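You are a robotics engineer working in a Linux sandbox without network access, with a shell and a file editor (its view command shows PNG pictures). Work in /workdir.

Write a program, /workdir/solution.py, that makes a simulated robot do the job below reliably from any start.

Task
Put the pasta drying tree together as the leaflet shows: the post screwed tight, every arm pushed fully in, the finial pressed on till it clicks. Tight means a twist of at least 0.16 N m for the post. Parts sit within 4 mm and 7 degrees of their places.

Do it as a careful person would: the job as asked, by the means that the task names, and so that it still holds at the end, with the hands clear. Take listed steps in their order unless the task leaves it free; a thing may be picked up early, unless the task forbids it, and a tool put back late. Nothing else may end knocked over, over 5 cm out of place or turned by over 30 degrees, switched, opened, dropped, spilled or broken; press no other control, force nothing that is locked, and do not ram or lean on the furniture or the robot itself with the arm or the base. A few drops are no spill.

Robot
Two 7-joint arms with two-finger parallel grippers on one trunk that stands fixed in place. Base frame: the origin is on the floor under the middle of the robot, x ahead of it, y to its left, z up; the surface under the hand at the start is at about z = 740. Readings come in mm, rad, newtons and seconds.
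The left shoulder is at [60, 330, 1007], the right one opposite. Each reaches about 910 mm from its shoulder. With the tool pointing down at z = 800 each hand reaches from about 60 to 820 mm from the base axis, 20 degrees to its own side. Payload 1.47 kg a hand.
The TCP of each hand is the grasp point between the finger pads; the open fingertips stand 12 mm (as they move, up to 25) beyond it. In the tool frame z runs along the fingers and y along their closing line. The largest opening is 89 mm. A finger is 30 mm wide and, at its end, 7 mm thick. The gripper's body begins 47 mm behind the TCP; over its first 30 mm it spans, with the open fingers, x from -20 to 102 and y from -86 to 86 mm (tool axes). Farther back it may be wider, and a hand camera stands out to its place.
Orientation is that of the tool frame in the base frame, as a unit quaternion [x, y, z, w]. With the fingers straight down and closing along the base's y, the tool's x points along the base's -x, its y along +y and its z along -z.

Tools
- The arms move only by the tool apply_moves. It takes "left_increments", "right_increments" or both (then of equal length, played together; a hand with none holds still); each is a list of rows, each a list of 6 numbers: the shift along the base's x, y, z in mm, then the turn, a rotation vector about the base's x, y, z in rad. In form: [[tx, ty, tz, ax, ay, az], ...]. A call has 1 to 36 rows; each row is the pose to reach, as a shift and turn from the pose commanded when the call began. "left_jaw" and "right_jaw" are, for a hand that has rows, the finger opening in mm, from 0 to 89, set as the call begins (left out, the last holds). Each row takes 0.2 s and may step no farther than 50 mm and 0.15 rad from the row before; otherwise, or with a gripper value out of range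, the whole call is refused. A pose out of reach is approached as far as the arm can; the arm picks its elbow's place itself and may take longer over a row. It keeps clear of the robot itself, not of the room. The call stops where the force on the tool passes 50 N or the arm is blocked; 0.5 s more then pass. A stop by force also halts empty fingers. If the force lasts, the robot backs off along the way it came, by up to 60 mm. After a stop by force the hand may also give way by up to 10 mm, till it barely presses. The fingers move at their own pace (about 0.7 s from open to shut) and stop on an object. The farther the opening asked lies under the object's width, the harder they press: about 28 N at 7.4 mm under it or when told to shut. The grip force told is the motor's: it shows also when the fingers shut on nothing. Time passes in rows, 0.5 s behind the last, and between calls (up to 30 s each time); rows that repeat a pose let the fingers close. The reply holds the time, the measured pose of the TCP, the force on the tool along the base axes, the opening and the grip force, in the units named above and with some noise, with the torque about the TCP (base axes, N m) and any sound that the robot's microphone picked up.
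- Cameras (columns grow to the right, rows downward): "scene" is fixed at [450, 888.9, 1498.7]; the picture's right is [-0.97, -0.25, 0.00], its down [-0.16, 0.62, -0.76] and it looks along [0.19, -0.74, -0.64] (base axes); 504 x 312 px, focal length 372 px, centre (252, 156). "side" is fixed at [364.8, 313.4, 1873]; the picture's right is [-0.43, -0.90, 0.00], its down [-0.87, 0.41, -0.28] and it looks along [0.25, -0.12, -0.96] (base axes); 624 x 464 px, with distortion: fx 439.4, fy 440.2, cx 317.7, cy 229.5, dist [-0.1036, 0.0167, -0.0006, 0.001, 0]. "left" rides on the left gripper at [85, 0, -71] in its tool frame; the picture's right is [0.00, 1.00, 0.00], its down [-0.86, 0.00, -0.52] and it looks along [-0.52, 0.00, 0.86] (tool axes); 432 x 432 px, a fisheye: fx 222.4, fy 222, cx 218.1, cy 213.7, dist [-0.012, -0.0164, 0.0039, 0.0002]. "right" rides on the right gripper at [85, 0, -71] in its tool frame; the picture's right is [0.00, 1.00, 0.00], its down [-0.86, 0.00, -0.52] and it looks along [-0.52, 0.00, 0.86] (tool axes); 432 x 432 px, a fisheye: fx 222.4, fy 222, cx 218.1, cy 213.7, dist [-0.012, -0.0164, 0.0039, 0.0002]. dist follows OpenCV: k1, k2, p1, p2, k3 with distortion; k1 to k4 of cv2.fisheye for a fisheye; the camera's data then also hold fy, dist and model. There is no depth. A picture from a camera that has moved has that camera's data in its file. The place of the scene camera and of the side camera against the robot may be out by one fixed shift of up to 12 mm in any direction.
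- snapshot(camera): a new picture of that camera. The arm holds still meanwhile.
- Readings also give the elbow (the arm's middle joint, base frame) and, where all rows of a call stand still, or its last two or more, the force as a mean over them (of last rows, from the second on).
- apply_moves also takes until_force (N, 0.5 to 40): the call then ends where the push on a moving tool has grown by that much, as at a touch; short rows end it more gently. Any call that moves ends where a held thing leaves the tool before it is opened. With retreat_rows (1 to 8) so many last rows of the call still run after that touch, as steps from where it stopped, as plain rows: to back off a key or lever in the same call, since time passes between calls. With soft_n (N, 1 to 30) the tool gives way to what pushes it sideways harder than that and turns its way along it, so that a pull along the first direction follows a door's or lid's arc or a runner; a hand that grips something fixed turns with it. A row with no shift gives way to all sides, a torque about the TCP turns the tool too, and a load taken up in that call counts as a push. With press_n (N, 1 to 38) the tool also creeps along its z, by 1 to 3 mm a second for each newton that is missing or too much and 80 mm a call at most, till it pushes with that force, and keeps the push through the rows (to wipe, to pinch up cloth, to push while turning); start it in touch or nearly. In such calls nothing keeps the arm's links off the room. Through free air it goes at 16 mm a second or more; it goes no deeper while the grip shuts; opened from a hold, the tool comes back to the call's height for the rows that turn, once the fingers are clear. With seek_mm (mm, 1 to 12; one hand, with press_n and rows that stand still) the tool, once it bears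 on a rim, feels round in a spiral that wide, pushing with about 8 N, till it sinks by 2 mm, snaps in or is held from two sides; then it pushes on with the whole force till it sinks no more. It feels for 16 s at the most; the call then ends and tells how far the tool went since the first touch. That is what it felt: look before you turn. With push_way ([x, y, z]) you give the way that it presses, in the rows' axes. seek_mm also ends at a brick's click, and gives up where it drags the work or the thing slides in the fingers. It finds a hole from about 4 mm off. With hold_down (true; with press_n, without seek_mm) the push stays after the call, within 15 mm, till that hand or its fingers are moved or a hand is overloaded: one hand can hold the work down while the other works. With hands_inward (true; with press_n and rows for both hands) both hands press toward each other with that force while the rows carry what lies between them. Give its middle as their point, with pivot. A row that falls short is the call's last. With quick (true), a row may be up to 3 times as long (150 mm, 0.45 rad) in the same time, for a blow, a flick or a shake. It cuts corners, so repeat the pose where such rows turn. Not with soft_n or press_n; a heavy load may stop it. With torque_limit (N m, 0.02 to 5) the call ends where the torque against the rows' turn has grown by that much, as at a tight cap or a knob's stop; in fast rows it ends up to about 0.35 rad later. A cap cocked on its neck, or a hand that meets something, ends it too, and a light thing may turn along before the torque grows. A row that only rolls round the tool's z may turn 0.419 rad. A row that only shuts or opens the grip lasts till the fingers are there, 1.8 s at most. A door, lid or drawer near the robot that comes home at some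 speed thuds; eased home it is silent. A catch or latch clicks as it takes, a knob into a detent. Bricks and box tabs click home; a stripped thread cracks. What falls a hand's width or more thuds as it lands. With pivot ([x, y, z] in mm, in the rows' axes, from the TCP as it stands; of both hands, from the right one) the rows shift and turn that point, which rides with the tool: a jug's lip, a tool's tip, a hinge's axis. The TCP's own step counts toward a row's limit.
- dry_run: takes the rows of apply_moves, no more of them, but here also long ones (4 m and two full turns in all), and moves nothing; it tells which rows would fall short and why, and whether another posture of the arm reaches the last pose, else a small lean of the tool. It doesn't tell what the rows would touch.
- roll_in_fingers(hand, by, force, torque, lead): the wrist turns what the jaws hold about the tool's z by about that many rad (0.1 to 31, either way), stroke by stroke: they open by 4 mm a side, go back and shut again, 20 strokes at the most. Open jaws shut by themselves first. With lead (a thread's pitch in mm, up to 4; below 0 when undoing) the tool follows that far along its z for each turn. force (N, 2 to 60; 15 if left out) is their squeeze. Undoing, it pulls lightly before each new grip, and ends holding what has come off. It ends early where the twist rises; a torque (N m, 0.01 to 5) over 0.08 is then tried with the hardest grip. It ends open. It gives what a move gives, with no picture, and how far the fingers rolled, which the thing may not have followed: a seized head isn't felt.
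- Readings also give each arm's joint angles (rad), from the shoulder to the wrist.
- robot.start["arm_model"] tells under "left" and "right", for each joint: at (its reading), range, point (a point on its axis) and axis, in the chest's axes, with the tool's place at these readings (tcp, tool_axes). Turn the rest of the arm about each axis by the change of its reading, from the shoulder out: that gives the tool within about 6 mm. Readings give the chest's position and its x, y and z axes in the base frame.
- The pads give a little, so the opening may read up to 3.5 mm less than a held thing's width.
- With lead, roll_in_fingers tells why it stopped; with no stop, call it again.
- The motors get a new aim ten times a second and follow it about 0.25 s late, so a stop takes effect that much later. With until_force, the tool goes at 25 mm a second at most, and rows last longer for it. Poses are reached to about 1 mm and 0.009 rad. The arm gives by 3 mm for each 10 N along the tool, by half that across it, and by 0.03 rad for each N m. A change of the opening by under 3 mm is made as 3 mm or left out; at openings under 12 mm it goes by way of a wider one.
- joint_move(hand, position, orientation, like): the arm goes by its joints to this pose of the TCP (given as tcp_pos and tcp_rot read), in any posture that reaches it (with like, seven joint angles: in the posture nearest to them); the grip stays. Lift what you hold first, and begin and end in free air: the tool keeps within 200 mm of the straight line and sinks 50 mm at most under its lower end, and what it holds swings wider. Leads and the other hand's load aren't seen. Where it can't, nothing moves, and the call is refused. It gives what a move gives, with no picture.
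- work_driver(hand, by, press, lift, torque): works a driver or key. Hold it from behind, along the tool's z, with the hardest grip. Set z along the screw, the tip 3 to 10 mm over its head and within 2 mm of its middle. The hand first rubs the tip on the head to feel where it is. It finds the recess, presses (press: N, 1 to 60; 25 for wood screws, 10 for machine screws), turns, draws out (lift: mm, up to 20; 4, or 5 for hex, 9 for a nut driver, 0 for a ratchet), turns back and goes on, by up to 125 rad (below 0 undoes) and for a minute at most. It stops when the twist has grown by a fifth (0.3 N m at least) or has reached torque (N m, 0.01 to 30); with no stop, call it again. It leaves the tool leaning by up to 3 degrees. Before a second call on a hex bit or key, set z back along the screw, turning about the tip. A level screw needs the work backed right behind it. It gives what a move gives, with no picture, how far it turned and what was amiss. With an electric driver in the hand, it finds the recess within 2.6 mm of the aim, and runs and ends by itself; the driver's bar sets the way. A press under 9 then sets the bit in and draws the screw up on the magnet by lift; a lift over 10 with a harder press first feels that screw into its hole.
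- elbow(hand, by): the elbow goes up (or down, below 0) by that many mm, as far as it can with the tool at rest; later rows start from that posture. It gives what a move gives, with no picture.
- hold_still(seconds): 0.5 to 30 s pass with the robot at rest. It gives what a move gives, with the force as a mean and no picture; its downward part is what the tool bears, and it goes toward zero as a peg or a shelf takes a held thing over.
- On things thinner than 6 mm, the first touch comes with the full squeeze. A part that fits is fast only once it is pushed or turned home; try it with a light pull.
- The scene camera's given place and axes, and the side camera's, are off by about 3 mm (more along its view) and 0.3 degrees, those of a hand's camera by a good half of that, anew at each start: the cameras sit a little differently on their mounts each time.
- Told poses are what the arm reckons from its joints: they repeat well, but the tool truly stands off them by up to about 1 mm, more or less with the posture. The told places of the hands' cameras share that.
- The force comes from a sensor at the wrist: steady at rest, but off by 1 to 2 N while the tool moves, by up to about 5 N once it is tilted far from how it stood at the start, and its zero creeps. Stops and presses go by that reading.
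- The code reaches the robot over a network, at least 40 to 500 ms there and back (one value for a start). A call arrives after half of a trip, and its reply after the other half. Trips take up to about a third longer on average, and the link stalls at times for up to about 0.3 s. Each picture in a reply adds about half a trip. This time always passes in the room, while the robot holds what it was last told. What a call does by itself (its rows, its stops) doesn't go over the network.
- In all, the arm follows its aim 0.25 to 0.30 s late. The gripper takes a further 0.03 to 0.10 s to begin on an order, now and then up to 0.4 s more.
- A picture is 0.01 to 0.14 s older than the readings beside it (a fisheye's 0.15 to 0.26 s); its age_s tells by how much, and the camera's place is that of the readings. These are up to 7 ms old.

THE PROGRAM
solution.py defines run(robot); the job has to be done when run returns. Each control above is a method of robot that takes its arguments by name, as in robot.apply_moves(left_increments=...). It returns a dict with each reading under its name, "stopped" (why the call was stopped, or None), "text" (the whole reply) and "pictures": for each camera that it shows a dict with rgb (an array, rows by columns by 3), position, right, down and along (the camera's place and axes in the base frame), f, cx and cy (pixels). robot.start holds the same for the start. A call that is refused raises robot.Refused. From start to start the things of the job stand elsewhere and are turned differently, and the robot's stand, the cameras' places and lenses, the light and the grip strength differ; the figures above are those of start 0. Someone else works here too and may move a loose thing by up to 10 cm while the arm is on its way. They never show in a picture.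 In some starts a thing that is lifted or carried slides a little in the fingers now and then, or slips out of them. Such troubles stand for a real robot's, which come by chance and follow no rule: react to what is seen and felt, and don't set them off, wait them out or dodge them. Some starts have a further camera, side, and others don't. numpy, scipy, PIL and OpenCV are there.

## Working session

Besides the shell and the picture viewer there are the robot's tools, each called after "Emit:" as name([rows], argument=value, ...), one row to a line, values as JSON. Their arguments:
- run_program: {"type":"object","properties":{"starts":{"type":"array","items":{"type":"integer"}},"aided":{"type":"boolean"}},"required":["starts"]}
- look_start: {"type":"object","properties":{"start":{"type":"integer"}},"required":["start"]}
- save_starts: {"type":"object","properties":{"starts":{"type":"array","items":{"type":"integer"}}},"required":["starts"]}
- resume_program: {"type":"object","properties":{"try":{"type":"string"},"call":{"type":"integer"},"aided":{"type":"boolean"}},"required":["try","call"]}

Start 0 reads:
clock: 0.0
left_tcp_pos: [364.9, 142.0, 1089.1]
left_tcp_rot: [0.0, 1.0, 0.0, 0.0]
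left_contact_force: [0.0, 0.0, 0.0]
left_ft_torque: [0.0, 0.0, 0.0]
left_gripper_width: 88.7
left_finger_force: 0.1
left_joint angles: [1.07, -0.447, -0.4, 2.082, -0.169, 1.477, -2.419]
left_elbow: [38.0, 411.7, 1292.2]
right_tcp_pos: [415.4, -204.9, 1047.3]
right_tcp_rot: [0.0, 1.0, 0.0, 0.0]
right_contact_force: [0.0, 0.0, 0.0]
right_ft_torque: [0.0, 0.0, 0.0]
right_gripper_width: 88.7
right_finger_force: 0.0
right_joint angles: [1.4, -0.572, -0.824, 2.138, -0.414, 1.428, -2.416]
right_elbow: [75.9, -462.9, 1272.9]
chest position: [-0.1, -0.1, 1007.1]
chest axes: [[1.0, 0.0004, 0.0], [-0.0004, 1.0, 0.0], [0.0, 0.0, 1.0]]
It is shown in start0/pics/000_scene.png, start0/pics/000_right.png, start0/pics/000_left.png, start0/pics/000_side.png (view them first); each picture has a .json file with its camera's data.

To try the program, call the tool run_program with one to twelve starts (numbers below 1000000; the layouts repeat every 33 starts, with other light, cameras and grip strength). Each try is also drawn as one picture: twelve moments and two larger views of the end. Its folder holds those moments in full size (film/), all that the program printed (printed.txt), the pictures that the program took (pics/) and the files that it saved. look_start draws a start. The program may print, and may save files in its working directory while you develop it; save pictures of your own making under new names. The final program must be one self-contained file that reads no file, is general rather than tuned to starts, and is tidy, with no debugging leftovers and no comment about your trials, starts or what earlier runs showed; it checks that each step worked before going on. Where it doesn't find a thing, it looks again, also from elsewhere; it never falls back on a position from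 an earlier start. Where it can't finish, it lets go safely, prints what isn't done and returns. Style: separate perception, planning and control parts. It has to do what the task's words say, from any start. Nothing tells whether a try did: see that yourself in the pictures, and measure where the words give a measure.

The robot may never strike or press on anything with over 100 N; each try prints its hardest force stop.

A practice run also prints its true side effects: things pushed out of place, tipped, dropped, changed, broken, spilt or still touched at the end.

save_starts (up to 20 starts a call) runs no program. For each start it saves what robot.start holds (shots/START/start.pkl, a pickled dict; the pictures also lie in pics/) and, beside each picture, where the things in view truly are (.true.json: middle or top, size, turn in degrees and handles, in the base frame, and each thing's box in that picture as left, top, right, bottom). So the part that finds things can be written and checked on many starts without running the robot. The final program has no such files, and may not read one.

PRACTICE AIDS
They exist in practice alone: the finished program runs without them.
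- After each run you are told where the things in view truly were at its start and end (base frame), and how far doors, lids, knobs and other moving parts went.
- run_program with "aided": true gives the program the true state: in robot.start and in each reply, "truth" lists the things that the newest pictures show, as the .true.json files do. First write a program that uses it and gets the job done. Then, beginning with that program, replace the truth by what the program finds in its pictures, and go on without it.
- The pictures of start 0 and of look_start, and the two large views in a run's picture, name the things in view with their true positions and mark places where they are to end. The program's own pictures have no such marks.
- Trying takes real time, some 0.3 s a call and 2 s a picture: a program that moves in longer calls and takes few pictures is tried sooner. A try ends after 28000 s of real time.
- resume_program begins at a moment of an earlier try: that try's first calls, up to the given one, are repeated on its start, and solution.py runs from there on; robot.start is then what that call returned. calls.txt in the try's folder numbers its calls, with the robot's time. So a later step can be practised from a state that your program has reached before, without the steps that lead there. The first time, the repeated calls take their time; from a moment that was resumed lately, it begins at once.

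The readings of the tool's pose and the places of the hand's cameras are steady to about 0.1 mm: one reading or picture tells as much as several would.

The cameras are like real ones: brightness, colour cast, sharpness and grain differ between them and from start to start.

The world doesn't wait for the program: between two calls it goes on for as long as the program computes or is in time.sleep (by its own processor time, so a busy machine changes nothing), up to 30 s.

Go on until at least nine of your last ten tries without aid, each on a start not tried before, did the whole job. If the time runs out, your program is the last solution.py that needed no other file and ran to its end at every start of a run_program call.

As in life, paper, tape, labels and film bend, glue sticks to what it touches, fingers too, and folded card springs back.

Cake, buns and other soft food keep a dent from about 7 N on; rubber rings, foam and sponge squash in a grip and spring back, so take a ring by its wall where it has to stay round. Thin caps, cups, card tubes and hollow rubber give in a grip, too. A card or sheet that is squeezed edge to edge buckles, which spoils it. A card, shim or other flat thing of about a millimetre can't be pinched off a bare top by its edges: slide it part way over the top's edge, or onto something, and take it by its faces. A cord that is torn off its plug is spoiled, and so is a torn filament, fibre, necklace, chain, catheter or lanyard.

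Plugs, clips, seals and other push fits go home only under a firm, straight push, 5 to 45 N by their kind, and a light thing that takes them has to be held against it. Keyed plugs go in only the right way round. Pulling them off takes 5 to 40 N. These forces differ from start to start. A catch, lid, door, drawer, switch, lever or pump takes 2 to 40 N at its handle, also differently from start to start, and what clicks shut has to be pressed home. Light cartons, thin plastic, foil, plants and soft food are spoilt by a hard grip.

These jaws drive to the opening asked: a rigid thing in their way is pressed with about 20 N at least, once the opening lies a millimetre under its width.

```bash
cd /workdir; ls -laR . | head -50; cat start0/pics/*.json; nproc; free -g; python3 -c "import cv2, scipy, numpy; print(cv2.__version__, scipy.__version__, numpy.__version__)"; python3 --version
```

```text
.:
total 16
drwxr-xr-x  4 agent agent 4096 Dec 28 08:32 .
drwxr-xr-x 22 root  root  4096 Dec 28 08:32 ..
drwxr-xr-x  2 agent agent 4096 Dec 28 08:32 pics
drwxr-xr-x  3 agent agent 4096 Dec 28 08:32 start0

./pics:
total 8
drwxr-xr-x 2 agent agent 4096 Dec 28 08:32 .
drwxr-xr-x 4 agent agent 4096 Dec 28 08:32 ..

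./start0:
total 12
drwxr-xr-x 3 agent agent 4096 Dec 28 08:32 .
drwxr-xr-x 4 agent agent 4096 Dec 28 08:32 ..
drwxr-xr-x 2 agent agent 4096 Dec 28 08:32 pics

./start0/pics:
total 1188
drwxr-xr-x 2 agent agent   4096 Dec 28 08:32 .
drwxr-xr-x 3 agent agent   4096 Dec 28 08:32 ..
-rw-r--r-- 1 agent agent    269 Jan  1  1970 000_left.json
-rw-r--r-- 1 agent agent 228421 Jan  1  1970 000_left.png
-rw-r--r-- 1 agent agent    270 Jan  1  1970 000_right.json
-rw-r--r-- 1 agent agent 260567 Jan  1  1970 000_right.png
-rw-r--r-- 1 agent agent    197 Jan  1  1970 000_scene.json
-rw-r--r-- 1 agent agent 243336 Jan  1  1970 000_scene.png
-rw-r--r-- 1 agent agent    275 Jan  1  1970 000_side.json
-rw-r--r-- 1 agent agent 453024 Jan  1  1970 000_side.png
{"position": [280.5, 142.4, 1159.6], "right": [-0.002, 1.0, -0.0003], "down": [0.8556, 0.0019, 0.5177], "along": [0.5177, 0.0008, -0.8556], "f": 222.4, "cx": 218.1, "cy": 213.7, "fy": 222.0, "dist": [-0.012, -0.0164, 0.0039, 0.0002], "model": "fisheye", "age_s": 0.234}{"position": [330.0, -204.7, 1117.6], "right": [-0.0005, 1.0, -0.0007], "down": [0.8554, 0.0007, 0.518], "along": [0.518, -0.0004, -0.8554], "f": 222.4, "cx": 218.1, "cy": 213.7, "fy": 222.0, "dist": [-0.012, -0.0164, 0.0039, 0.0002], "model": "fisheye", "age_s": 0.174}{"position": [450.0, 888.9, 1498.7], "right": [-0.9672, -0.2538, 0.0], "down": [-0.1636, 0.6235, -0.7645], "along": [0.1941, -0.7395, -0.6446], "f": 371.7, "cx": 252.0, "cy": 156.0, "age_s": 0.068}{"position": [364.8, 313.4, 1873.0], "right": [-0.4293, -0.9032, 0.0], "down": [-0.8682, 0.4127, -0.2756], "along": [0.2489, -0.1183, -0.9613], "f": 439.4, "cx": 317.7, "cy": 229.5, "fy": 440.2, "dist": [-0.1036, 0.0167, -0.0006, 0.001, 0], "model": "radial", "age_s": 0.049}2
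               total        used        free      shared  buff/cache   available
Mem:               3           0           3           0           0           3
Swap:              0           0           0
4.12.0 1.16.1 2.3.5
Python 3.13.15
```

View /workdir/start0/pics/000_scene.png

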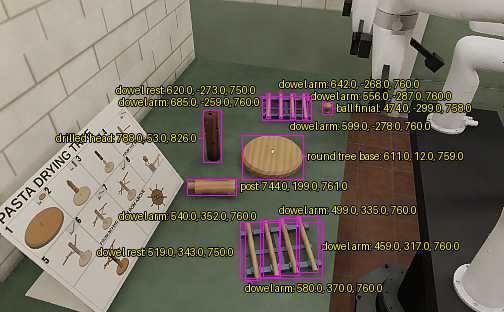

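View /workdir/start0/pics/000_right.png

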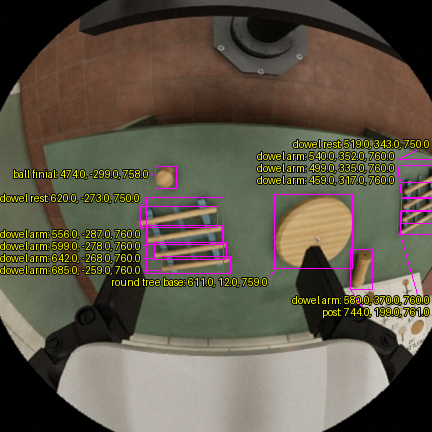

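View /workdir/start0/pics/000_left.png

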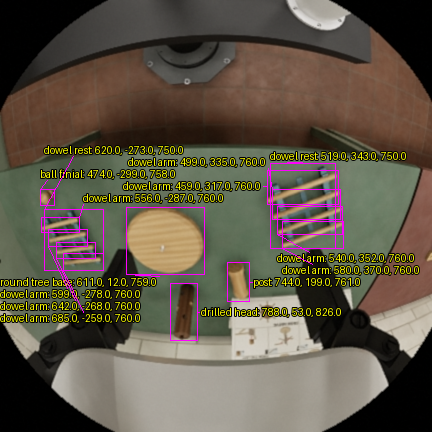

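View /workdir/start0/pics/000_side.png

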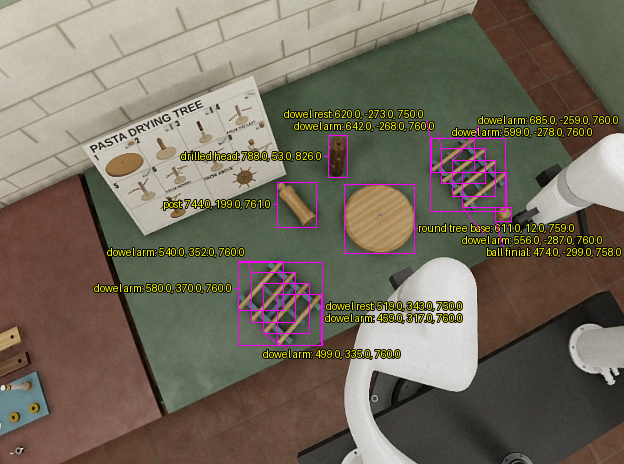

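Emit:
save_starts(starts=[0,1,2,3,4,5,6,7,8,9,10,11,12,13,14,15,16,17,18,19])

```text
shots/0: start.pkl, pics/000_scene.true.json, pics/000_right.true.json, pics/000_left.true.json, pics/000_side.true.json
shots/1: start.pkl, pics/000_scene.true.json, pics/000_right.true.json, pics/000_left.true.json, pics/000_side.true.json
shots/2: start.pkl, pics/000_scene.true.json, pics/000_right.true.json, pics/000_left.true.json, pics/000_side.true.json
shots/3: start.pkl, pics/000_scene.true.json, pics/000_right.true.json, pics/000_left.true.json, pics/000_side.true.json
shots/4: start.pkl, pics/000_scene.true.json, pics/000_right.true.json, pics/000_left.true.json, pics/000_side.true.json
shots/5: start.pkl, pics/000_scene.true.json, pics/000_right.true.json, pics/000_left.true.json, pics/000_side.true.json
shots/6: start.pkl, pics/000_scene.true.json, pics/000_right.true.json, pics/000_left.true.json, pics/000_side.true.json
shots/7: start.pkl, pics/000_scene.true.json, pics/000_right.true.json, pics/000_left.true.json, pics/000_side.true.json
shots/8: start.pkl, pics/000_scene.true.json, pics/000_right.true.json, pics/000_left.true.json, pics/000_side.true.json
shots/9: start.pkl, pics/000_scene.true.json, pics/000_right.true.json, pics/000_left.true.json, pics/000_side.true.json
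shots/10: start.pkl, pics/000_scene.true.json, pics/000_right.true.json, pics/000_left.true.json, pics/000_side.true.json
shots/11: start.pkl, pics/000_scene.true.json, pics/000_right.true.json, pics/000_left.true.json, pics/000_side.true.json
shots/12: start.pkl, pics/000_scene.true.json, pics/000_right.true.json, pics/000_left.true.json, pics/000_side.true.json
shots/13: start.pkl, pics/000_scene.true.json, pics/000_right.true.json, pics/000_left.true.json, pics/000_side.true.json
shots/14: start.pkl, pics/000_scene.true.json, pics/000_right.true.json, pics/000_left.true.json, pics/000_side.true.json
shots/15: start.pkl, pics/000_scene.true.json, pics/000_right.true.json, pics/000_left.true.json, pics/000_side.true.json
shots/16: start.pkl, pics/000_scene.true.json, pics/000_right.true.json, pics/000_left.true.json, pics/000_side.true.json
shots/17: start.pkl, pics/000_scene.true.json, pics/000_right.true.json, pics/000_left.true.json, pics/000_side.true.json
shots/18: start.pkl, pics/000_scene.true.json, pics/000_right.true.json, pics/000_left.true.json, pics/000_side.true.json
shots/19: start.pkl, pics/000_scene.true.json, pics/000_right.true.json, pics/000_left.true.json, pics/000_side.true.json
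```

Emit:
save_starts(starts=[20,21,22,23,24,25,26,27,28,29,30,31,32])

```text
shots/20: start.pkl, pics/000_scene.true.json, pics/000_right.true.json, pics/000_left.true.json, pics/000_side.true.json
shots/21: start.pkl, pics/000_scene.true.json, pics/000_right.true.json, pics/000_left.true.json, pics/000_side.true.json
shots/22: start.pkl, pics/000_scene.true.json, pics/000_right.true.json, pics/000_left.true.json, pics/000_side.true.json
shots/23: start.pkl, pics/000_scene.true.json, pics/000_right.true.json, pics/000_left.true.json, pics/000_side.true.json
shots/24: start.pkl, pics/000_scene.true.json, pics/000_right.true.json, pics/000_left.true.json, pics/000_side.true.json
shots/25: start.pkl, pics/000_scene.true.json, pics/000_right.true.json, pics/000_left.true.json, pics/000_side.true.json
shots/26: start.pkl, pics/000_scene.true.json, pics/000_right.true.json, pics/000_left.true.json, pics/000_side.true.json
shots/27: start.pkl, pics/000_scene.true.json, pics/000_right.true.json, pics/000_left.true.json, pics/000_side.true.json
shots/28: start.pkl, pics/000_scene.true.json, pics/000_right.true.json, pics/000_left.true.json, pics/000_side.true.json
shots/29: start.pkl, pics/000_scene.true.json, pics/000_right.true.json, pics/000_left.true.json, pics/000_side.true.json
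shots/30: start.pkl, pics/000_scene.true.json, pics/000_right.true.json, pics/000_left.true.json, pics/000_side.true.json
shots/31: start.pkl, pics/000_scene.true.json, pics/000_right.true.json, pics/000_left.true.json, pics/000_side.true.json
shots/32: start.pkl, pics/000_scene.true.json, pics/000_right.true.json, pics/000_left.true.json, pics/000_side.true.json
```

```bash
cd /workdir; ls shots/0 shots/0/pics; cat shots/0/pics/000_side.true.json; python3 -c "
import pickle
d=pickle.load(open('shots/0/start.pkl','rb'))
for k,v in d.items():
    if k=='pictures':
        for c,p in v.items(): print(c,{a:(b if a!='rgb' else b.shape) for a,b in p.items()})
    else: print(k,':',v)
"
```

```text
shots/0:
pics
start.pkl

shots/0/pics:
000_left.json
000_left.png
000_left.true.json
000_right.json
000_right.png
000_right.true.json
000_scene.json
000_scene.png
000_scene.true.json
000_side.json
000_side.png
000_side.true.json
{"time_s": 0.0, "things": [{"name": "round tree base", "centre": [611.0, 12.0, 759.0], "size": [190.0, 190.0, 38.0], "yaw": -77.0, "tilt": 0, "foot_top_z": [740.0, 778.0], "box": [344, 184, 414, 253]}, {"name": "drilled head", "centre": [788.0, 53.0, 826.0], "size": [42.0, 42.0, 172.0], "yaw": 27.0, "tilt": 0, "foot_top_z": [740.0, 912.0], "box": [328, 135, 347, 177]}, {"name": "dowel arm", "centre": [459.0, 317.0, 760.0], "size": [160.0, 12.0, 12.0], "yaw": -67.0, "tilt": 0, "foot_top_z": [754.0, 766.0], "box": [277, 294, 321, 345]}, {"name": "dowel arm", "centre": [556.0, -287.0, 760.0], "size": [160.0, 12.0, 12.0], "yaw": -78.0, "tilt": 0, "foot_top_z": [754.0, 766.0], "box": [462, 172, 506, 207]}, {"name": "dowel arm", "centre": [499.0, 335.0, 760.0], "size": [160.0, 12.0, 12.0], "yaw": -67.0, "tilt": 0, "foot_top_z": [754.0, 766.0], "box": [263, 283,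 309, 333]}, {"name": "dowel arm", "centre": [599.0, -278.0, 760.0], "size": [160.0, 12.0, 12.0], "yaw": -78.0, "tilt": 0, "foot_top_z": [754.0, 766.0], "box": [452, 160, 495, 196]}, {"name": "dowel arm", "centre": [540.0, 352.0, 760.0], "size": [160.0, 12.0, 12.0], "yaw": -67.0, "tilt": 0, "foot_top_z": [754.0, 766.0], "box": [251, 272, 295, 322]}, {"name": "dowel arm", "centre": [642.0, -268.0, 760.0], "size": [160.0, 12.0, 12.0], "yaw": -78.0, "tilt": 0, "foot_top_z": [754.0, 766.0], "box": [441, 148, 485, 183]}, {"name": "dowel arm", "centre": [580.0, 370.0, 760.0], "size": [160.0, 12.0, 12.0], "yaw": -67.0, "tilt": 0, "foot_top_z": [754.0, 766.0], "box": [238, 261, 283, 310]}, {"name": "dowel arm", "centre": [685.0, -259.0, 760.0], "size": [160.0, 12.0, 12.0], "yaw": -78.0, "tilt": 0, "foot_top_z": [754.0, 766.0], "box": [431, 138, 474, 172]}, {"name": "post", "centre": [744.0, 199.0, 761.0], "size": [42.0, 42.0, 134.0], "yaw": 23.0, "tilt": 90, "foot_top_z": [740.0, 782.0], "box": [277, 182, 316, 227]}, {"name": "ball finial", "centre": [474.0, -299.0, 758.0], "size": [32.0, 32.0, 36.0], "yaw": 175.0, "tilt": 0, "foot_top_z": [740.0, 776.0], "box": [495, 207, 511, 221]}, {"name": "dowel rest", "centre": [620.0, -273.0, 750.0], "size": [124.0, 176.0, 20.0], "yaw": -78.0, "tilt": 0, "foot_top_z": [740.0, 760.0], "box": [430, 138, 505, 211]}, {"name": "dowel rest", "centre": [519.0, 343.0, 750.0], "size": [124.0, 176.0, 20.0], "yaw": -67.0, "tilt": 0, "foot_top_z": [740.0, 760.0], "box": [238, 262, 322, 345]}]}stopped : None
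text : clock: 0.0
left_tcp_pos: [364.9, 142.0, 1089.1]
left_tcp_rot: [0.0, 1.0, 0.0, 0.0]
left_contact_force: [0.0, 0.0, 0.0]
left_ft_torque: [0.0, 0.0, 0.0]
left_gripper_width: 88.7
left_finger_force: 0.1
left_joint angles: [1.07, -0.447, -0.4, 2.082, -0.169, 1.477, -2.419]
left_elbow: [38.0, 411.7, 1292.2]
right_tcp_pos: [415.4, -204.9, 1047.3]
right_tcp_rot: [0.0, 1.0, 0.0, 0.0]
right_contact_force: [0.0, 0.0, 0.0]
right_ft_torque: [0.0, 0.0, 0.0]
right_gripper_width: 88.7
right_finger_force: 0.0
right_joint angles: [1.4, -0.572, -0.824, 2.138, -0.414, 1.428, -2.416]
right_elbow: [75.9, -462.9, 1272.9]
chest position: [-0.1, -0.1, 1007.1]
chest axes: [[1.0, 0.0004, 0.0], [-0.0004, 1.0, 0.0], [0.0, 0.0, 1.0]]
clock : 0.0
left_tcp_pos : [364.9, 142.0, 1089.1]
left_tcp_rot : [0.0, 1.0, 0.0, 0.0]
left_contact_force : [0.0, 0.0, 0.0]
left_ft_torque : [0.0, 0.0, 0.0]
left_gripper_width : 88.7
left_finger_force : 0.1
left_joint angles : [1.07, -0.447, -0.4, 2.082, -0.169, 1.477, -2.419]
left_elbow : [38.0, 411.7, 1292.2]
right_tcp_pos : [415.4, -204.9, 1047.3]
right_tcp_rot : [0.0, 1.0, 0.0, 0.0]
right_contact_force : [0.0, 0.0, 0.0]
right_ft_torque : [0.0, 0.0, 0.0]
right_gripper_width : 88.7
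right_finger_force : 0.0
right_joint angles : [1.4, -0.572, -0.824, 2.138, -0.414, 1.428, -2.416]
right_elbow : [75.9, -462.9, 1272.9]
chest position : [-0.1, -0.1, 1007.1]
chest axes : [[1.0, 0.0004, 0.0], [-0.0004, 1.0, 0.0], [0.0, 0.0, 1.0]]
scene {'position': array([ 450. ,  888.9, 1498.7]), 'right': array([-0.9672, -0.2538,  0.    ]), 'down': array([-0.1636,  0.6235, -0.7645]), 'along': array([ 0.1941, -0.7395, -0.6446]), 'f': 371.7, 'cx': 252.0, 'cy': 156.0, 'age_s': 0.068, 'rgb': (312, 504, 3)}
right {'position': array([ 330. , -204.7, 1117.6]), 'right': array([-5.e-04,  1.e+00, -7.e-04]), 'down': array([8.554e-01, 7.000e-04, 5.180e-01]), 'along': array([ 5.180e-01, -4.000e-04, -8.554e-01]), 'f': 222.4, 'cx': 218.1, 'cy': 213.7, 'fy': 222.0, 'dist': array([-0.012 , -0.0164,  0.0039,  0.0002]), 'model': 'fisheye', 'age_s': 0.174, 'rgb': (432, 432, 3)}
left {'position': array([ 280.5,  142.4, 1159.6]), 'right': array([-2.e-03,  1.e+00, -3.e-04]), 'down': array([0.8556, 0.0019, 0.5177]), 'along': array([ 5.177e-01,  8.000e-04, -8.556e-01]), 'f': 222.4, 'cx': 218.1, 'cy': 213.7, 'fy': 222.0, 'dist': array([-0.012 , -0.0164,  0.0039,  0.0002]), 'model': 'fisheye', 'age_s': 0.234, 'rgb': (432, 432, 3)}
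side {'position': array([ 364.8,  313.4, 1873. ]), 'right': array([-0.4293, -0.9032,  0.    ]), 'down': array([-0.8682,  0.4127, -0.2756]), 'along': array([ 0.2489, -0.1183, -0.9613]), 'f': 439.4, 'cx': 317.7, 'cy': 229.5, 'fy': 440.2, 'dist': array([-0.1036,  0.0167, -0.0006,  0.001 ,  0.    ]), 'model': 'radial', 'age_s': 0.049, 'rgb': (464, 624, 3)}
arm_model : {'left': {'at': [1.07006, -0.44628, -0.39951, 2.082, -0.16912, 1.47585, -2.41885], 'range': [[-3.05433, 3.05433], [-2.02458, 2.05949], [-3.05433, 3.05433], [-0.05236, 3.15905], [-3.05433, 3.05433], [-1.65806, 3.10669], [-3.05433, 3.05433]], 'point': [[60.0, 330.0, 0.0], [60.0, 330.0, 0.0], [-0.7, 440.9, 264.3], [38.1, 412.5, 285.2], [308.0, 192.1, 328.9], [308.0, 192.1, 328.9], [365.0, 141.8, 231.9]], 'axis': [[0.0, 0.0, -1.0], [0.8772, 0.4801, 0.0], [0.2072, -0.3786, -0.9021], [0.6397, 0.7501, -0.1679], [-0.7469, 0.6582, 0.0945], [0.6611, 0.7503, -0.0003], [-0.0001, 0.0004, 1.0]], 'slides': [False, False, False, False, False, False, False], 'tcp': [365.0, 141.7, 82.1], 'tool_axes': [[-1.0, -0.0004, -0.0001], [-0.0004, 1.0, -0.0004], [0.0001, -0.0004, -1.0]]}, 'right': {'at': [1.39975, -0.57177, -0.82414, 2.13873, -0.41382, 1.42785, -2.41588], 'range': [[-3.05433, 3.05433], [-2.02458, 2.05949], [-3.05433, 3.05433], [-0.05236, 3.15905], [-3.05433, 3.05433], [-1.65806, 3.10669], [-3.05433, 3.05433]], 'point': [[60.0, -330.0, 0.0], [60.0, -330.0, 0.0], [33.0, -486.2, 246.4], [76.1, -463.3, 265.7], [358.1, -255.2, 287.2], [358.1, -255.2, 287.2], [415.1, -204.8, 190.2]], 'axis': [[0.0, 0.0, 1.0], [-0.9854, 0.1702, 0.0], [-0.0921, -0.5333, 0.8409], [-0.5643, 0.7238, 0.3972], [0.7412, 0.656, -0.1424], [-0.6629, 0.7487, -0.0009], [0.0006, -0.0007, -1.0]], 'slides': [False, False, False, False, False, False, False], 'tcp':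 [415.2, -204.9, 40.4], 'tool_axes': [[-1.0, 0.0011, -0.0006], [0.0011, 1.0, -0.0007], [0.0006, -0.0007, -1.0]]}}
```

```bash
cd /workdir; cat > summ.py <<'E'
import json,glob,pickle
for s in range(33):
    things={}
    for f in sorted(glob.glob(f'shots/{s}/pics/*.true.json')):
        for t in json.load(open(f))['things']:
            things[(t['name'],tuple(t['centre']))]=t
    d=pickle.load(open(f'shots/{s}/start.pkl','rb'))
    print('==',s,list(d['pictures']),d['left_tcp_pos'],d['right_tcp_pos'],d['chest position'], 'narm',sum(1 for k in things if k[0]=='dowel arm'), set(tuple(t['size']) for k,t in things.items() if k[0]=='dowel arm'))
    for k,t in things.items():
        if k[0]!='dowel arm': print('   ',t['name'],t['centre'],t['size'],t['yaw'],t['tilt'],t['foot_top_z'])
E
python3 summ.py
```

```text
== 0 ['scene', 'right', 'left', 'side'] [364.9, 142.0, 1089.1] [415.4, -204.9, 1047.3] [-0.1, -0.1, 1007.1] narm 8 {(160.0, 12.0, 12.0)}
    round tree base [611.0, 12.0, 759.0] [190.0, 190.0, 38.0] -77.0 0 [740.0, 778.0]
    drilled head [788.0, 53.0, 826.0] [42.0, 42.0, 172.0] 27.0 0 [740.0, 912.0]
    post [744.0, 199.0, 761.0] [42.0, 42.0, 134.0] 23.0 90 [740.0, 782.0]
    ball finial [474.0, -299.0, 758.0] [32.0, 32.0, 36.0] 175.0 0 [740.0, 776.0]
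    dowel rest [620.0, -273.0, 750.0] [124.0, 176.0, 20.0] -78.0 0 [740.0, 760.0]
    dowel rest [519.0, 343.0, 750.0] [124.0, 176.0, 20.0] -67.0 0 [740.0, 760.0]
== 1 ['scene', 'right', 'left', 'side'] [447.4, 117.5, 1054.7] [416.3, -334.4, 1046.4] [-0.0, 0.0, 1006.9] narm 8 {(160.0, 12.0, 12.0)}
    round tree base [629.0, -76.0, 759.0] [190.0, 190.0, 38.0] 159.0 0 [740.0, 778.0]
    drilled head [756.0, 99.0, 826.0] [42.0, 42.0, 172.0] -82.0 0 [740.0, 912.0]
    post [832.0, 163.0, 761.0] [42.0, 42.0, 134.0] 93.0 90 [740.0, 782.0]
    ball finial [554.0, -289.0, 758.0] [32.0, 32.0, 36.0] 52.0 0 [740.0, 776.0]
    dowel rest [582.0, 267.0, 750.0] [124.0, 176.0, 20.0] -125.0 0 [740.0, 760.0]
    dowel rest [730.0, -365.0, 750.0] [124.0, 176.0, 20.0] -56.0 0 [740.0, 760.0]
== 2 ['scene', 'right', 'left', 'side'] [420.9, 192.6, 1065.4] [421.0, -192.0, 1024.0] [0.1, 0.0, 1006.9] narm 8 {(160.0, 12.0, 12.0)}
    round tree base [617.0, 41.0, 759.0] [190.0, 190.0, 38.0] -69.0 0 [740.0, 778.0]
    drilled head [839.0, -55.0, 826.0] [42.0, 42.0, 172.0] -79.0 0 [740.0, 912.0]
    post [895.0, 97.0, 761.0] [42.0, 42.0, 134.0] 145.0 90 [740.0, 782.0]
    ball finial [555.0, 261.0, 758.0] [32.0, 32.0, 36.0] -145.0 0 [740.0, 776.0]
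    dowel rest [656.0, -213.0, 750.0] [124.0, 176.0, 20.0] -77.0 0 [740.0, 760.0]
== 3 ['scene', 'right', 'left', 'side'] [407.7, 219.0, 1049.1] [375.9, -107.5, 1069.6] [0.1, 0.0, 1006.8] narm 8 {(160.0, 12.0, 12.0)}
    round tree base [549.0, 69.0, 759.0] [190.0, 190.0, 38.0] -163.0 0 [740.0, 778.0]
    drilled head [682.0, -98.0, 826.0] [42.0, 42.0, 172.0] -148.0 0 [740.0, 912.0]
    post [763.0, 61.0, 761.0] [42.0, 42.0, 134.0] 42.0 90 [740.0, 782.0]
    ball finial [411.0, -86.0, 758.0] [32.0, 32.0, 36.0] 107.0 0 [740.0, 776.0]
    dowel rest [478.0, 348.0, 750.0] [124.0, 176.0, 20.0] -105.0 0 [740.0, 760.0]
    dowel rest [512.0, -202.0, 750.0] [124.0, 176.0, 20.0] -85.0 0 [740.0, 760.0]
== 4 ['scene', 'right', 'left', 'side'] [427.7, 176.8, 1066.9] [431.5, -168.2, 1059.0] [-0.2, 0.0, 1007.0] narm 8 {(160.0, 12.0, 12.0)}
    round tree base [503.0, 55.0, 759.0] [190.0, 190.0, 38.0] -28.0 0 [740.0, 778.0]
    drilled head [770.0, -50.0, 826.0] [42.0, 42.0, 172.0] 64.0 0 [740.0, 912.0]
    post [714.0, 239.0, 761.0] [42.0, 42.0, 134.0] -127.0 90 [740.0, 782.0]
    ball finial [534.0, -133.0, 758.0] [32.0, 32.0, 36.0] -43.0 0 [740.0, 776.0]
    dowel rest [565.0, -278.0, 750.0] [124.0, 176.0, 20.0] -106.0 0 [740.0, 760.0]
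    dowel rest [529.0, 311.0, 750.0] [124.0, 176.0, 20.0] -126.0 0 [740.0, 760.0]
== 5 ['scene', 'right', 'left', 'side'] [441.1, 139.3, 1035.2] [402.4, -229.0, 1081.5] [-0.0, 0.0, 1007.0] narm 8 {(160.0, 12.0, 12.0)}
    round tree base [619.0, -8.0, 759.0] [190.0, 190.0, 38.0] -158.0 0 [740.0, 778.0]
    drilled head [419.0, -27.0, 826.0] [42.0, 42.0, 172.0] -170.0 0 [740.0, 912.0]
    post [419.0, 105.0, 761.0] [42.0, 42.0, 134.0] -96.0 90 [740.0, 782.0]
    ball finial [715.0, -186.0, 758.0] [32.0, 32.0, 36.0] -139.0 0 [740.0, 776.0]
    dowel rest [500.0, 323.0, 750.0] [124.0, 176.0, 20.0] -106.0 0 [740.0, 760.0]
    dowel rest [578.0, -338.0, 750.0] [124.0, 176.0, 20.0] -108.0 0 [740.0, 760.0]
== 6 ['scene', 'right', 'left', 'side'] [326.5, 629.0, 1041.9] [452.1, -98.7, 1049.7] [0.1, -0.1, 1007.1] narm 8 {(160.0, 12.0, 12.0)}
    round tree base [626.0, 96.0, 759.0] [190.0, 190.0, 38.0] -22.0 0 [740.0, 778.0]
    drilled head [441.0, 96.0, 826.0] [42.0, 42.0, 172.0] 75.0 0 [740.0, 912.0]
    post [829.0, -50.0, 761.0] [42.0, 42.0, 134.0] 62.0 90 [740.0, 782.0]
    ball finial [436.0, -140.0, 758.0] [32.0, 32.0, 36.0] 29.0 0 [740.0, 776.0]
    dowel rest [611.0, -183.0, 750.0] [124.0, 176.0, 20.0] -128.0 0 [740.0, 760.0]
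== 7 ['scene', 'right', 'left', 'side'] [440.8, 140.2, 1044.5] [417.9, -199.1, 1034.0] [0.2, 0.0, 1006.7] narm 8 {(160.0, 12.0, 12.0)}
    round tree base [585.0, -18.0, 759.0] [190.0, 190.0, 38.0] -81.0 0 [740.0, 778.0]
    drilled head [811.0, -9.0, 826.0] [42.0, 42.0, 172.0] -111.0 0 [740.0, 912.0]
    post [556.0, 172.0, 761.0] [42.0, 42.0, 134.0] -168.0 90 [740.0, 782.0]
    ball finial [440.0, 181.0, 758.0] [32.0, 32.0, 36.0] -8.0 0 [740.0, 776.0]
    dowel rest [619.0, -321.0, 750.0] [124.0, 176.0, 20.0] -70.0 0 [740.0, 760.0]
    dowel rest [591.0, 344.0, 750.0] [124.0, 176.0, 20.0] -128.0 0 [740.0, 760.0]
== 8 ['scene', 'right', 'left', 'side'] [393.2, 244.1, 1060.9] [485.2, -125.2, 1040.2] [0.0, 0.1, 1007.0] narm 8 {(160.0, 12.0, 12.0)}
    round tree base [481.0, 157.0, 759.0] [190.0, 190.0, 38.0] 119.0 0 [740.0, 778.0]
    drilled head [536.0, -106.0, 826.0] [42.0, 42.0, 172.0] 118.0 0 [740.0, 912.0]
    post [697.0, 247.0, 761.0] [42.0, 42.0, 134.0] 8.0 90 [740.0, 782.0]
    ball finial [448.0, -65.0, 758.0] [32.0, 32.0, 36.0] -64.0 0 [740.0, 776.0]
    dowel rest [678.0, -157.0, 750.0] [124.0, 176.0, 20.0] -96.0 0 [740.0, 760.0]
    dowel rest [665.0, 409.0, 750.0] [124.0, 176.0, 20.0] -74.0 0 [740.0, 760.0]
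== 9 ['scene', 'right', 'left', 'side'] [438.2, 149.7, 1009.8] [581.1, -294.4, 1000.0] [0.0, -0.0, 1007.0] narm 8 {(160.0, 12.0, 12.0)}
    round tree base [477.0, 82.0, 759.0] [190.0, 190.0, 38.0] 5.0 0 [740.0, 778.0]
    drilled head [624.0, 48.0, 826.0] [42.0, 42.0, 172.0] -98.0 0 [740.0, 912.0]
    post [567.0, -106.0, 761.0] [42.0, 42.0, 134.0] -145.0 90 [740.0, 782.0]
    ball finial [431.0, -89.0, 758.0] [32.0, 32.0, 36.0] -113.0 0 [740.0, 776.0]
    dowel rest [411.0, -275.0, 750.0] [124.0, 176.0, 20.0] -99.0 0 [740.0, 760.0]
    dowel rest [439.0, 341.0, 750.0] [124.0, 176.0, 20.0] -121.0 0 [740.0, 760.0]
    leaflet [773.0, 326.0, 873.0] [420.0, 193.0, 265.0] -85.0 0 [740.0, 1005.0]
== 10 ['scene', 'right', 'left', 'side'] [337.9, 618.7, 1063.1] [530.6, -244.4, 991.7] [-0.0, 0.0, 1007.0] narm 8 {(160.0, 12.0, 12.0)}
    round tree base [583.0, 63.0, 759.0] [190.0, 190.0, 38.0] 110.0 0 [740.0, 778.0]
    drilled head [795.0, -93.0, 826.0] [42.0, 42.0, 172.0] 43.0 0 [740.0, 912.0]
    post [483.0, 352.0, 761.0] [42.0, 42.0, 134.0] -156.0 90 [740.0, 782.0]
    ball finial [880.0, -72.0, 758.0] [32.0, 32.0, 36.0] -82.0 0 [740.0, 776.0]
    dowel rest [610.0, -169.0, 750.0] [124.0, 176.0, 20.0] -95.0 0 [740.0, 760.0]
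== 11 ['scene', 'right', 'left', 'side'] [448.4, 114.3, 1002.0] [422.8, -188.9, 1036.4] [-0.1, 0.1, 1007.1] narm 8 {(160.0, 12.0, 12.0)}
    round tree base [703.0, -4.0, 759.0] [190.0, 190.0, 38.0] -80.0 0 [740.0, 778.0]
    drilled head [542.0, -34.0, 826.0] [42.0, 42.0, 172.0] 147.0 0 [740.0, 912.0]
    post [808.0, 184.0, 761.0] [42.0, 42.0, 134.0] 178.0 90 [740.0, 782.0]
    ball finial [681.0, 145.0, 758.0] [32.0, 32.0, 36.0] -128.0 0 [740.0, 776.0]
    dowel rest [641.0, -326.0, 750.0] [124.0, 176.0, 20.0] -102.0 0 [740.0, 760.0]
    dowel rest [636.0, 350.0, 750.0] [124.0, 176.0, 20.0] -101.0 0 [740.0, 760.0]
== 12 ['scene', 'right', 'left', 'side'] [406.8, 221.0, 1048.7] [440.9, -140.0, 1023.1] [-0.0, -0.1, 1007.1] narm 8 {(160.0, 12.0, 12.0)}
    round tree base [518.0, 69.0, 759.0] [190.0, 190.0, 38.0] -88.0 0 [740.0, 778.0]
    drilled head [377.0, -177.0, 826.0] [42.0, 42.0, 172.0] -24.0 0 [740.0, 912.0]
    post [732.0, 41.0, 761.0] [42.0, 42.0, 134.0] -103.0 90 [740.0, 782.0]
    ball finial [372.0, -10.0, 758.0] [32.0, 32.0, 36.0] -113.0 0 [740.0, 776.0]
    dowel rest [572.0, -150.0, 750.0] [124.0, 176.0, 20.0] -63.0 0 [740.0, 760.0]
    dowel rest [441.0, 329.0, 750.0] [124.0, 176.0, 20.0] -55.0 0 [740.0, 760.0]
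== 13 ['scene', 'right', 'left', 'side'] [529.0, 87.9, 1014.4] [443.8, -316.5, 1026.7] [-0.1, 0.0, 1007.0] narm 8 {(160.0, 12.0, 12.0)}
    round tree base [779.0, -64.0, 759.0] [190.0, 190.0, 38.0] -158.0 0 [740.0, 778.0]
    drilled head [480.0, -172.0, 826.0] [42.0, 42.0, 172.0] -162.0 0 [740.0, 912.0]
    post [591.0, -22.0, 761.0] [42.0, 42.0, 134.0] 72.0 90 [740.0, 782.0]
    ball finial [467.0, -293.0, 758.0] [32.0, 32.0, 36.0] 92.0 0 [740.0, 776.0]
    dowel rest [565.0, 227.0, 750.0] [124.0, 176.0, 20.0] -123.0 0 [740.0, 760.0]
    dowel rest [616.0, -294.0, 750.0] [124.0, 176.0, 20.0] -100.0 0 [740.0, 760.0]
== 14 ['scene', 'right', 'left', 'side'] [434.3, 160.3, 1032.9] [430.2, -171.2, 1020.8] [-0.1, -0.1, 1006.8] narm 8 {(160.0, 12.0, 12.0)}
    round tree base [656.0, -20.0, 759.0] [190.0, 190.0, 38.0] 105.0 0 [740.0, 778.0]
    drilled head [855.0, -183.0, 826.0] [42.0, 42.0, 172.0] 2.0 0 [740.0, 912.0]
    post [760.0, 180.0, 761.0] [42.0, 42.0, 134.0] -100.0 90 [740.0, 782.0]
    ball finial [456.0, 128.0, 758.0] [32.0, 32.0, 36.0] 151.0 0 [740.0, 776.0]
    dowel rest [564.0, -251.0, 750.0] [124.0, 176.0, 20.0] -89.0 0 [740.0, 760.0]
    dowel rest [515.0, 332.0, 750.0] [124.0, 176.0, 20.0] -88.0 0 [740.0, 760.0]
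== 15 ['scene', 'right', 'left', 'side'] [427.1, 178.9, 1063.7] [418.9, -196.7, 1083.2] [-0.2, -0.1, 1007.1] narm 8 {(160.0, 12.0, 12.0)}
    round tree base [654.0, -35.0, 759.0] [190.0, 190.0, 38.0] -128.0 0 [740.0, 778.0]
    drilled head [846.0, -134.0, 826.0] [42.0, 42.0, 172.0] -64.0 0 [740.0, 912.0]
    post [676.0, 185.0, 761.0] [42.0, 42.0, 134.0] -8.0 90 [740.0, 782.0]
    ball finial [519.0, -209.0, 758.0] [32.0, 32.0, 36.0] -114.0 0 [740.0, 776.0]
    dowel rest [683.0, 341.0, 750.0] [124.0, 176.0, 20.0] -103.0 0 [740.0, 760.0]
    dowel rest [695.0, -292.0, 750.0] [124.0, 176.0, 20.0] -104.0 0 [740.0, 760.0]
== 16 ['scene', 'right', 'left', 'side'] [510.7, 310.7, 1032.2] [455.7, -79.8, 1043.2] [0.0, -0.1, 1007.0] narm 8 {(160.0, 12.0, 12.0)}
    round tree base [550.0, 134.0, 759.0] [190.0, 190.0, 38.0] -109.0 0 [740.0, 778.0]
    drilled head [388.0, -107.0, 826.0] [42.0, 42.0, 172.0] 26.0 0 [740.0, 912.0]
    post [763.0, 418.0, 761.0] [42.0, 42.0, 134.0] 132.0 90 [733.0, 789.0]
    ball finial [606.0, 295.0, 758.0] [32.0, 32.0, 36.0] 71.0 0 [740.0, 776.0]
    dowel rest [493.0, 467.0, 750.0] [124.0, 176.0, 20.0] -102.0 0 [740.0, 760.0]
    dowel rest [618.0, -119.0, 750.0] [124.0, 176.0, 20.0] -112.0 0 [740.0, 760.0]
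== 17 ['scene', 'right', 'left', 'side'] [459.0, 58.2, 1012.7] [392.1, -361.3, 1075.0] [-0.0, -0.0, 1007.2] narm 8 {(160.0, 12.0, 12.0)}
    round tree base [467.0, -75.0, 759.0] [190.0, 190.0, 38.0] -144.0 0 [740.0, 778.0]
    drilled head [748.0, 10.0, 826.0] [42.0, 42.0, 172.0] -177.0 0 [740.0, 912.0]
    post [393.0, 144.0, 761.0] [42.0, 42.0, 134.0] 115.0 90 [740.0, 782.0]
    ball finial [683.0, -72.0, 758.0] [32.0, 32.0, 36.0] 164.0 0 [740.0, 776.0]
    dowel rest [535.0, 183.0, 750.0] [124.0, 176.0, 20.0] -82.0 0 [740.0, 760.0]
    dowel rest [480.0, -341.0, 750.0] [124.0, 176.0, 20.0] -65.0 0 [740.0, 760.0]
    leaflet [757.0, 308.0, 873.0] [420.0, 193.0, 265.0] -89.0 0 [740.0, 1005.0]
== 18 ['scene', 'right', 'left', 'side'] [468.7, 316.8, 1053.1] [491.3, -81.5, 990.6] [0.0, 0.0, 1006.9] narm 8 {(160.0, 12.0, 12.0)}
    round tree base [470.0, 178.0, 759.0] [190.0, 190.0, 38.0] -151.0 0 [740.0, 778.0]
    drilled head [741.0, 125.0, 826.0] [42.0, 42.0, 172.0] 117.0 0 [740.0, 912.0]
    post [620.0, -2.0, 761.0] [42.0, 42.0, 134.0] -176.0 90 [740.0, 782.0]
    ball finial [420.0, -236.0, 758.0] [32.0, 32.0, 36.0] 19.0 0 [740.0, 776.0]
    dowel rest [588.0, -187.0, 750.0] [124.0, 176.0, 20.0] -102.0 0 [740.0, 760.0]
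    dowel rest [659.0, 432.0, 750.0] [124.0, 176.0, 20.0] -118.0 0 [740.0, 760.0]
== 19 ['scene', 'right', 'left', 'side'] [445.9, 126.8, 1027.2] [380.9, -262.9, 1073.2] [-0.0, -0.1, 1007.1] narm 8 {(160.0, 12.0, 12.0)}
    round tree base [568.0, -116.0, 759.0] [190.0, 190.0, 38.0] 156.0 0 [740.0, 778.0]
    drilled head [484.0, -381.0, 826.0] [42.0, 42.0, 172.0] 70.0 0 [740.0, 912.0]
    post [586.0, 85.0, 761.0] [42.0, 42.0, 134.0] -16.0 90 [740.0, 782.0]
    ball finial [749.0, 35.0, 758.0] [32.0, 32.0, 36.0] -54.0 0 [740.0, 776.0]
    dowel rest [645.0, 292.0, 750.0] [124.0, 176.0, 20.0] -92.0 0 [740.0, 760.0]
== 20 ['scene', 'right', 'left', 'side'] [440.6, 142.5, 1032.8] [407.9, -219.2, 1047.4] [0.1, -0.1, 1007.2] narm 8 {(160.0, 12.0, 12.0)}
    round tree base [527.0, 26.0, 759.0] [190.0, 190.0, 38.0] -92.0 0 [740.0, 778.0]
    drilled head [689.0, -95.0, 826.0] [42.0, 42.0, 172.0] -83.0 0 [740.0, 912.0]
    post [611.0, 221.0, 761.0] [42.0, 42.0, 134.0] -155.0 90 [740.0, 782.0]
    ball finial [361.0, -142.0, 758.0] [32.0, 32.0, 36.0] -82.0 0 [740.0, 776.0]
    dowel rest [429.0, 277.0, 750.0] [124.0, 176.0, 20.0] -76.0 0 [740.0, 760.0]
    dowel rest [592.0, -254.0, 750.0] [124.0, 176.0, 20.0] -56.0 0 [740.0, 760.0]
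== 21 ['scene', 'right', 'left', 'side'] [449.8, 208.5, 1085.5] [437.9, -153.3, 1047.7] [0.1, -0.2, 1007.2] narm 8 {(160.0, 12.0, 12.0)}
    round tree base [696.0, 100.0, 759.0] [190.0, 190.0, 38.0] 81.0 0 [740.0, 778.0]
    drilled head [497.0, -26.0, 826.0] [42.0, 42.0, 172.0] 60.0 0 [740.0, 912.0]
    post [528.0, 279.0, 761.0] [42.0, 42.0, 134.0] 148.0 90 [740.0, 782.0]
    ball finial [529.0, 138.0, 758.0] [32.0, 32.0, 36.0] -147.0 0 [740.0, 776.0]
    dowel rest [722.0, -158.0, 750.0] [124.0, 176.0, 20.0] -62.0 0 [740.0, 760.0]
== 22 ['scene', 'right', 'left', 'side'] [405.3, 223.4, 1090.9] [431.4, -169.4, 1075.0] [0.2, 0.1, 1007.0] narm 8 {(160.0, 12.0, 12.0)}
    round tree base [531.0, 64.0, 759.0] [190.0, 190.0, 38.0] 102.0 0 [740.0, 778.0]
    drilled head [826.0, -108.0, 826.0] [42.0, 42.0, 172.0] 2.0 0 [740.0, 912.0]
    post [413.0, 377.0, 761.0] [42.0, 42.0, 134.0] -140.0 90 [740.0, 782.0]
    ball finial [366.0, -4.0, 758.0] [32.0, 32.0, 36.0] 18.0 0 [740.0, 776.0]
    dowel rest [549.0, -224.0, 750.0] [124.0, 176.0, 20.0] -109.0 0 [740.0, 760.0]
== 23 ['scene', 'right', 'left', 'side'] [386.0, 66.0, 1070.0] [422.9, -325.4, 1007.1] [-0.0, 0.0, 1007.2] narm 8 {(160.0, 12.0, 12.0)}
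    round tree base [515.0, -39.0, 759.0] [190.0, 190.0, 38.0] 88.0 0 [740.0, 778.0]
    drilled head [838.0, -200.0, 826.0] [42.0, 42.0, 172.0] 131.0 0 [740.0, 912.0]
    post [726.0, -51.0, 761.0] [42.0, 42.0, 134.0] -3.0 90 [740.0, 782.0]
    ball finial [465.0, -271.0, 758.0] [32.0, 32.0, 36.0] 110.0 0 [740.0, 776.0]
    dowel rest [631.0, -382.0, 750.0] [124.0, 176.0, 20.0] -69.0 0 [740.0, 760.0]
    dowel rest [541.0, 288.0, 750.0] [124.0, 176.0, 20.0] -104.0 0 [740.0, 760.0]
== 24 ['scene', 'right', 'left', 'side'] [463.8, 251.2, 1046.4] [443.0, -134.3, 1034.0] [0.0, 0.1, 1007.1] narm 8 {(160.0, 12.0, 12.0)}
    round tree base [500.0, 70.0, 759.0] [190.0, 190.0, 38.0] -94.0 0 [740.0, 778.0]
    drilled head [718.0, -5.0, 826.0] [42.0, 42.0, 172.0] -67.0 0 [740.0, 912.0]
    post [428.0, 247.0, 761.0] [42.0, 42.0, 134.0] 21.0 90 [740.0, 782.0]
    ball finial [455.0, -169.0, 758.0] [32.0, 32.0, 36.0] -79.0 0 [740.0, 776.0]
    dowel rest [518.0, 387.0, 750.0] [124.0, 176.0, 20.0] -91.0 0 [740.0, 760.0]
    dowel rest [640.0, -173.0, 750.0] [124.0, 176.0, 20.0] -83.0 0 [740.0, 760.0]
    leaflet [745.0, 331.0, 873.0] [420.0, 193.0, 265.0] -85.0 0 [740.0, 1005.0]
== 25 ['scene', 'right', 'left', 'side'] [441.9, 137.8, 1062.8] [405.8, -321.9, 1073.1] [-0.2, -0.0, 1006.9] narm 8 {(160.0, 12.0, 12.0)}
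    round tree base [717.0, -46.0, 759.0] [190.0, 190.0, 38.0] 176.0 0 [740.0, 778.0]
    drilled head [784.0, -333.0, 826.0] [42.0, 42.0, 172.0] 136.0 0 [740.0, 912.0]
    post [535.0, 44.0, 761.0] [42.0, 42.0, 134.0] 135.0 90 [740.0, 782.0]
    ball finial [559.0, -199.0, 758.0] [32.0, 32.0, 36.0] 19.0 0 [740.0, 776.0]
    dowel rest [643.0, -388.0, 750.0] [124.0, 176.0, 20.0] -96.0 0 [740.0, 760.0]
    dowel rest [699.0, 242.0, 750.0] [124.0, 176.0, 20.0] -88.0 0 [740.0, 760.0]
== 26 ['scene', 'right', 'left', 'side'] [358.4, 156.6, 1087.2] [426.9, -180.4, 1081.6] [0.0, 0.0, 1007.1] narm 8 {(160.0, 12.0, 12.0)}
    round tree base [610.0, 49.0, 759.0] [190.0, 190.0, 38.0] 9.0 0 [740.0, 778.0]
    drilled head [485.0, -138.0, 826.0] [42.0, 42.0, 172.0] -10.0 0 [740.0, 912.0]
    post [714.0, 390.0, 761.0] [42.0, 42.0, 134.0] 88.0 90 [740.0, 782.0]
    ball finial [442.0, -205.0, 758.0] [32.0, 32.0, 36.0] 104.0 0 [740.0, 776.0]
    dowel rest [561.0, 273.0, 750.0] [124.0, 176.0, 20.0] -74.0 0 [740.0, 760.0]
== 27 ['scene', 'right', 'left', 'side'] [371.8, 123.2, 1089.3] [388.4, -251.3, 1095.2] [0.0, -0.0, 1007.1] narm 8 {(160.0, 12.0, 12.0)}
    round tree base [611.0, 9.0, 759.0] [190.0, 190.0, 38.0] 63.0 0 [740.0, 778.0]
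    drilled head [584.0, -163.0, 826.0] [42.0, 42.0, 172.0] -1.0 0 [740.0, 912.0]
    post [780.0, 291.0, 761.0] [42.0, 42.0, 134.0] -115.0 90 [740.0, 782.0]
    ball finial [759.0, -163.0, 758.0] [32.0, 32.0, 36.0] 20.0 0 [740.0, 776.0]
== 28 ['scene', 'right', 'left', 'side'] [428.2, 175.9, 1062.0] [575.3, -243.1, 994.9] [0.0, -0.0, 1006.9] narm 8 {(160.0, 12.0, 12.0)}
    round tree base [504.0, 32.0, 759.0] [190.0, 190.0, 38.0] -173.0 0 [740.0, 778.0]
    drilled head [677.0, -152.0, 826.0] [42.0, 42.0, 172.0] 7.0 0 [740.0, 912.0]
    post [353.0, 243.0, 761.0] [42.0, 42.0, 134.0] -163.0 90 [740.0, 782.0]
    ball finial [670.0, -73.0, 758.0] [32.0, 32.0, 36.0] 107.0 0 [740.0, 776.0]
    dowel rest [409.0, -214.0, 750.0] [124.0, 176.0, 20.0] -84.0 0 [740.0, 760.0]
    dowel rest [532.0, 274.0, 750.0] [124.0, 176.0, 20.0] -80.0 0 [740.0, 760.0]
    leaflet [774.0, 301.0, 873.0] [420.0, 193.0, 265.0] -97.0 0 [740.0, 1005.0]
== 29 ['scene', 'right', 'left', 'side'] [445.9, 123.7, 1018.6] [335.5, -620.8, 1016.8] [-0.1, -0.0, 1007.1] narm 8 {(160.0, 12.0, 12.0)}
    round tree base [626.0, 62.0, 759.0] [190.0, 190.0, 38.0] -101.0 0 [740.0, 778.0]
    drilled head [517.0, -316.0, 826.0] [42.0, 42.0, 172.0] 131.0 0 [740.0, 912.0]
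    post [856.0, -31.0, 761.0] [42.0, 42.0, 134.0] -60.0 90 [740.0, 782.0]
    ball finial [463.0, -154.0, 758.0] [32.0, 32.0, 36.0] -168.0 0 [740.0, 776.0]
    dowel rest [599.0, 321.0, 750.0] [124.0, 176.0, 20.0] -57.0 0 [740.0, 760.0]
== 30 ['scene', 'right', 'left', 'side'] [313.0, 640.4, 1060.4] [443.4, -134.1, 1046.4] [0.1, 0.1, 1006.9] narm 8 {(160.0, 12.0, 12.0)}
    round tree base [611.0, 195.0, 759.0] [190.0, 190.0, 38.0] -81.0 0 [740.0, 778.0]
    drilled head [715.0, -23.0, 826.0] [42.0, 42.0, 172.0] 56.0 0 [740.0, 912.0]
    post [787.0, 97.0, 761.0] [42.0, 42.0, 134.0] -146.0 90 [740.0, 782.0]
    ball finial [828.0, -106.0, 758.0] [32.0, 32.0, 36.0] 117.0 0 [740.0, 776.0]
    dowel rest [648.0, -198.0, 750.0] [124.0, 176.0, 20.0] -112.0 0 [740.0, 760.0]
== 31 ['scene', 'right', 'left', 'side'] [389.3, 41.9, 1073.8] [366.6, -283.1, 1095.5] [0.1, 0.2, 1007.1] narm 8 {(160.0, 12.0, 12.0)}
    round tree base [637.0, -89.0, 759.0] [190.0, 190.0, 38.0] 51.0 0 [740.0, 778.0]
    drilled head [447.0, -86.0, 826.0] [42.0, 42.0, 172.0] 121.0 0 [740.0, 912.0]
    post [746.0, 161.0, 761.0] [42.0, 42.0, 134.0] 121.0 90 [740.0, 782.0]
    ball finial [560.0, -310.0, 758.0] [32.0, 32.0, 36.0] 57.0 0 [740.0, 776.0]
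    dowel rest [509.0, 158.0, 750.0] [124.0, 176.0, 20.0] -94.0 0 [740.0, 760.0]
== 32 ['scene', 'right', 'left', 'side'] [451.3, 101.8, 1009.3] [416.6, -201.7, 1054.7] [0.0, 0.0, 1007.0] narm 8 {(160.0, 12.0, 12.0)}
    round tree base [627.0, -32.0, 759.0] [190.0, 190.0, 38.0] 162.0 0 [740.0, 778.0]
    drilled head [840.0, -143.0, 826.0] [42.0, 42.0, 172.0] 146.0 0 [740.0, 912.0]
    post [690.0, 145.0, 761.0] [42.0, 42.0, 134.0] -9.0 90 [740.0, 782.0]
    ball finial [746.0, -247.0, 758.0] [32.0, 32.0, 36.0] -96.0 0 [740.0, 776.0]
    dowel rest [515.0, -314.0, 750.0] [124.0, 176.0, 20.0] -102.0 0 [740.0, 760.0]
    dowel rest [624.0, 350.0, 750.0] [124.0, 176.0, 20.0] -77.0 0 [740.0, 760.0]
```

```bash
cd /workdir; mkdir -p v; python3 -c "
from PIL import Image
im=Image.open('shots/0/pics/000_side.png').crop((70,60,310,250)).resize((1440,1140),Image.BICUBIC); im.save('v/a.png')
im=Image.open('shots/0/pics/000_scene.png').resize((1512,936),Image.BICUBIC); im.save('v/b.png')
"
```

```text
(no output)
```

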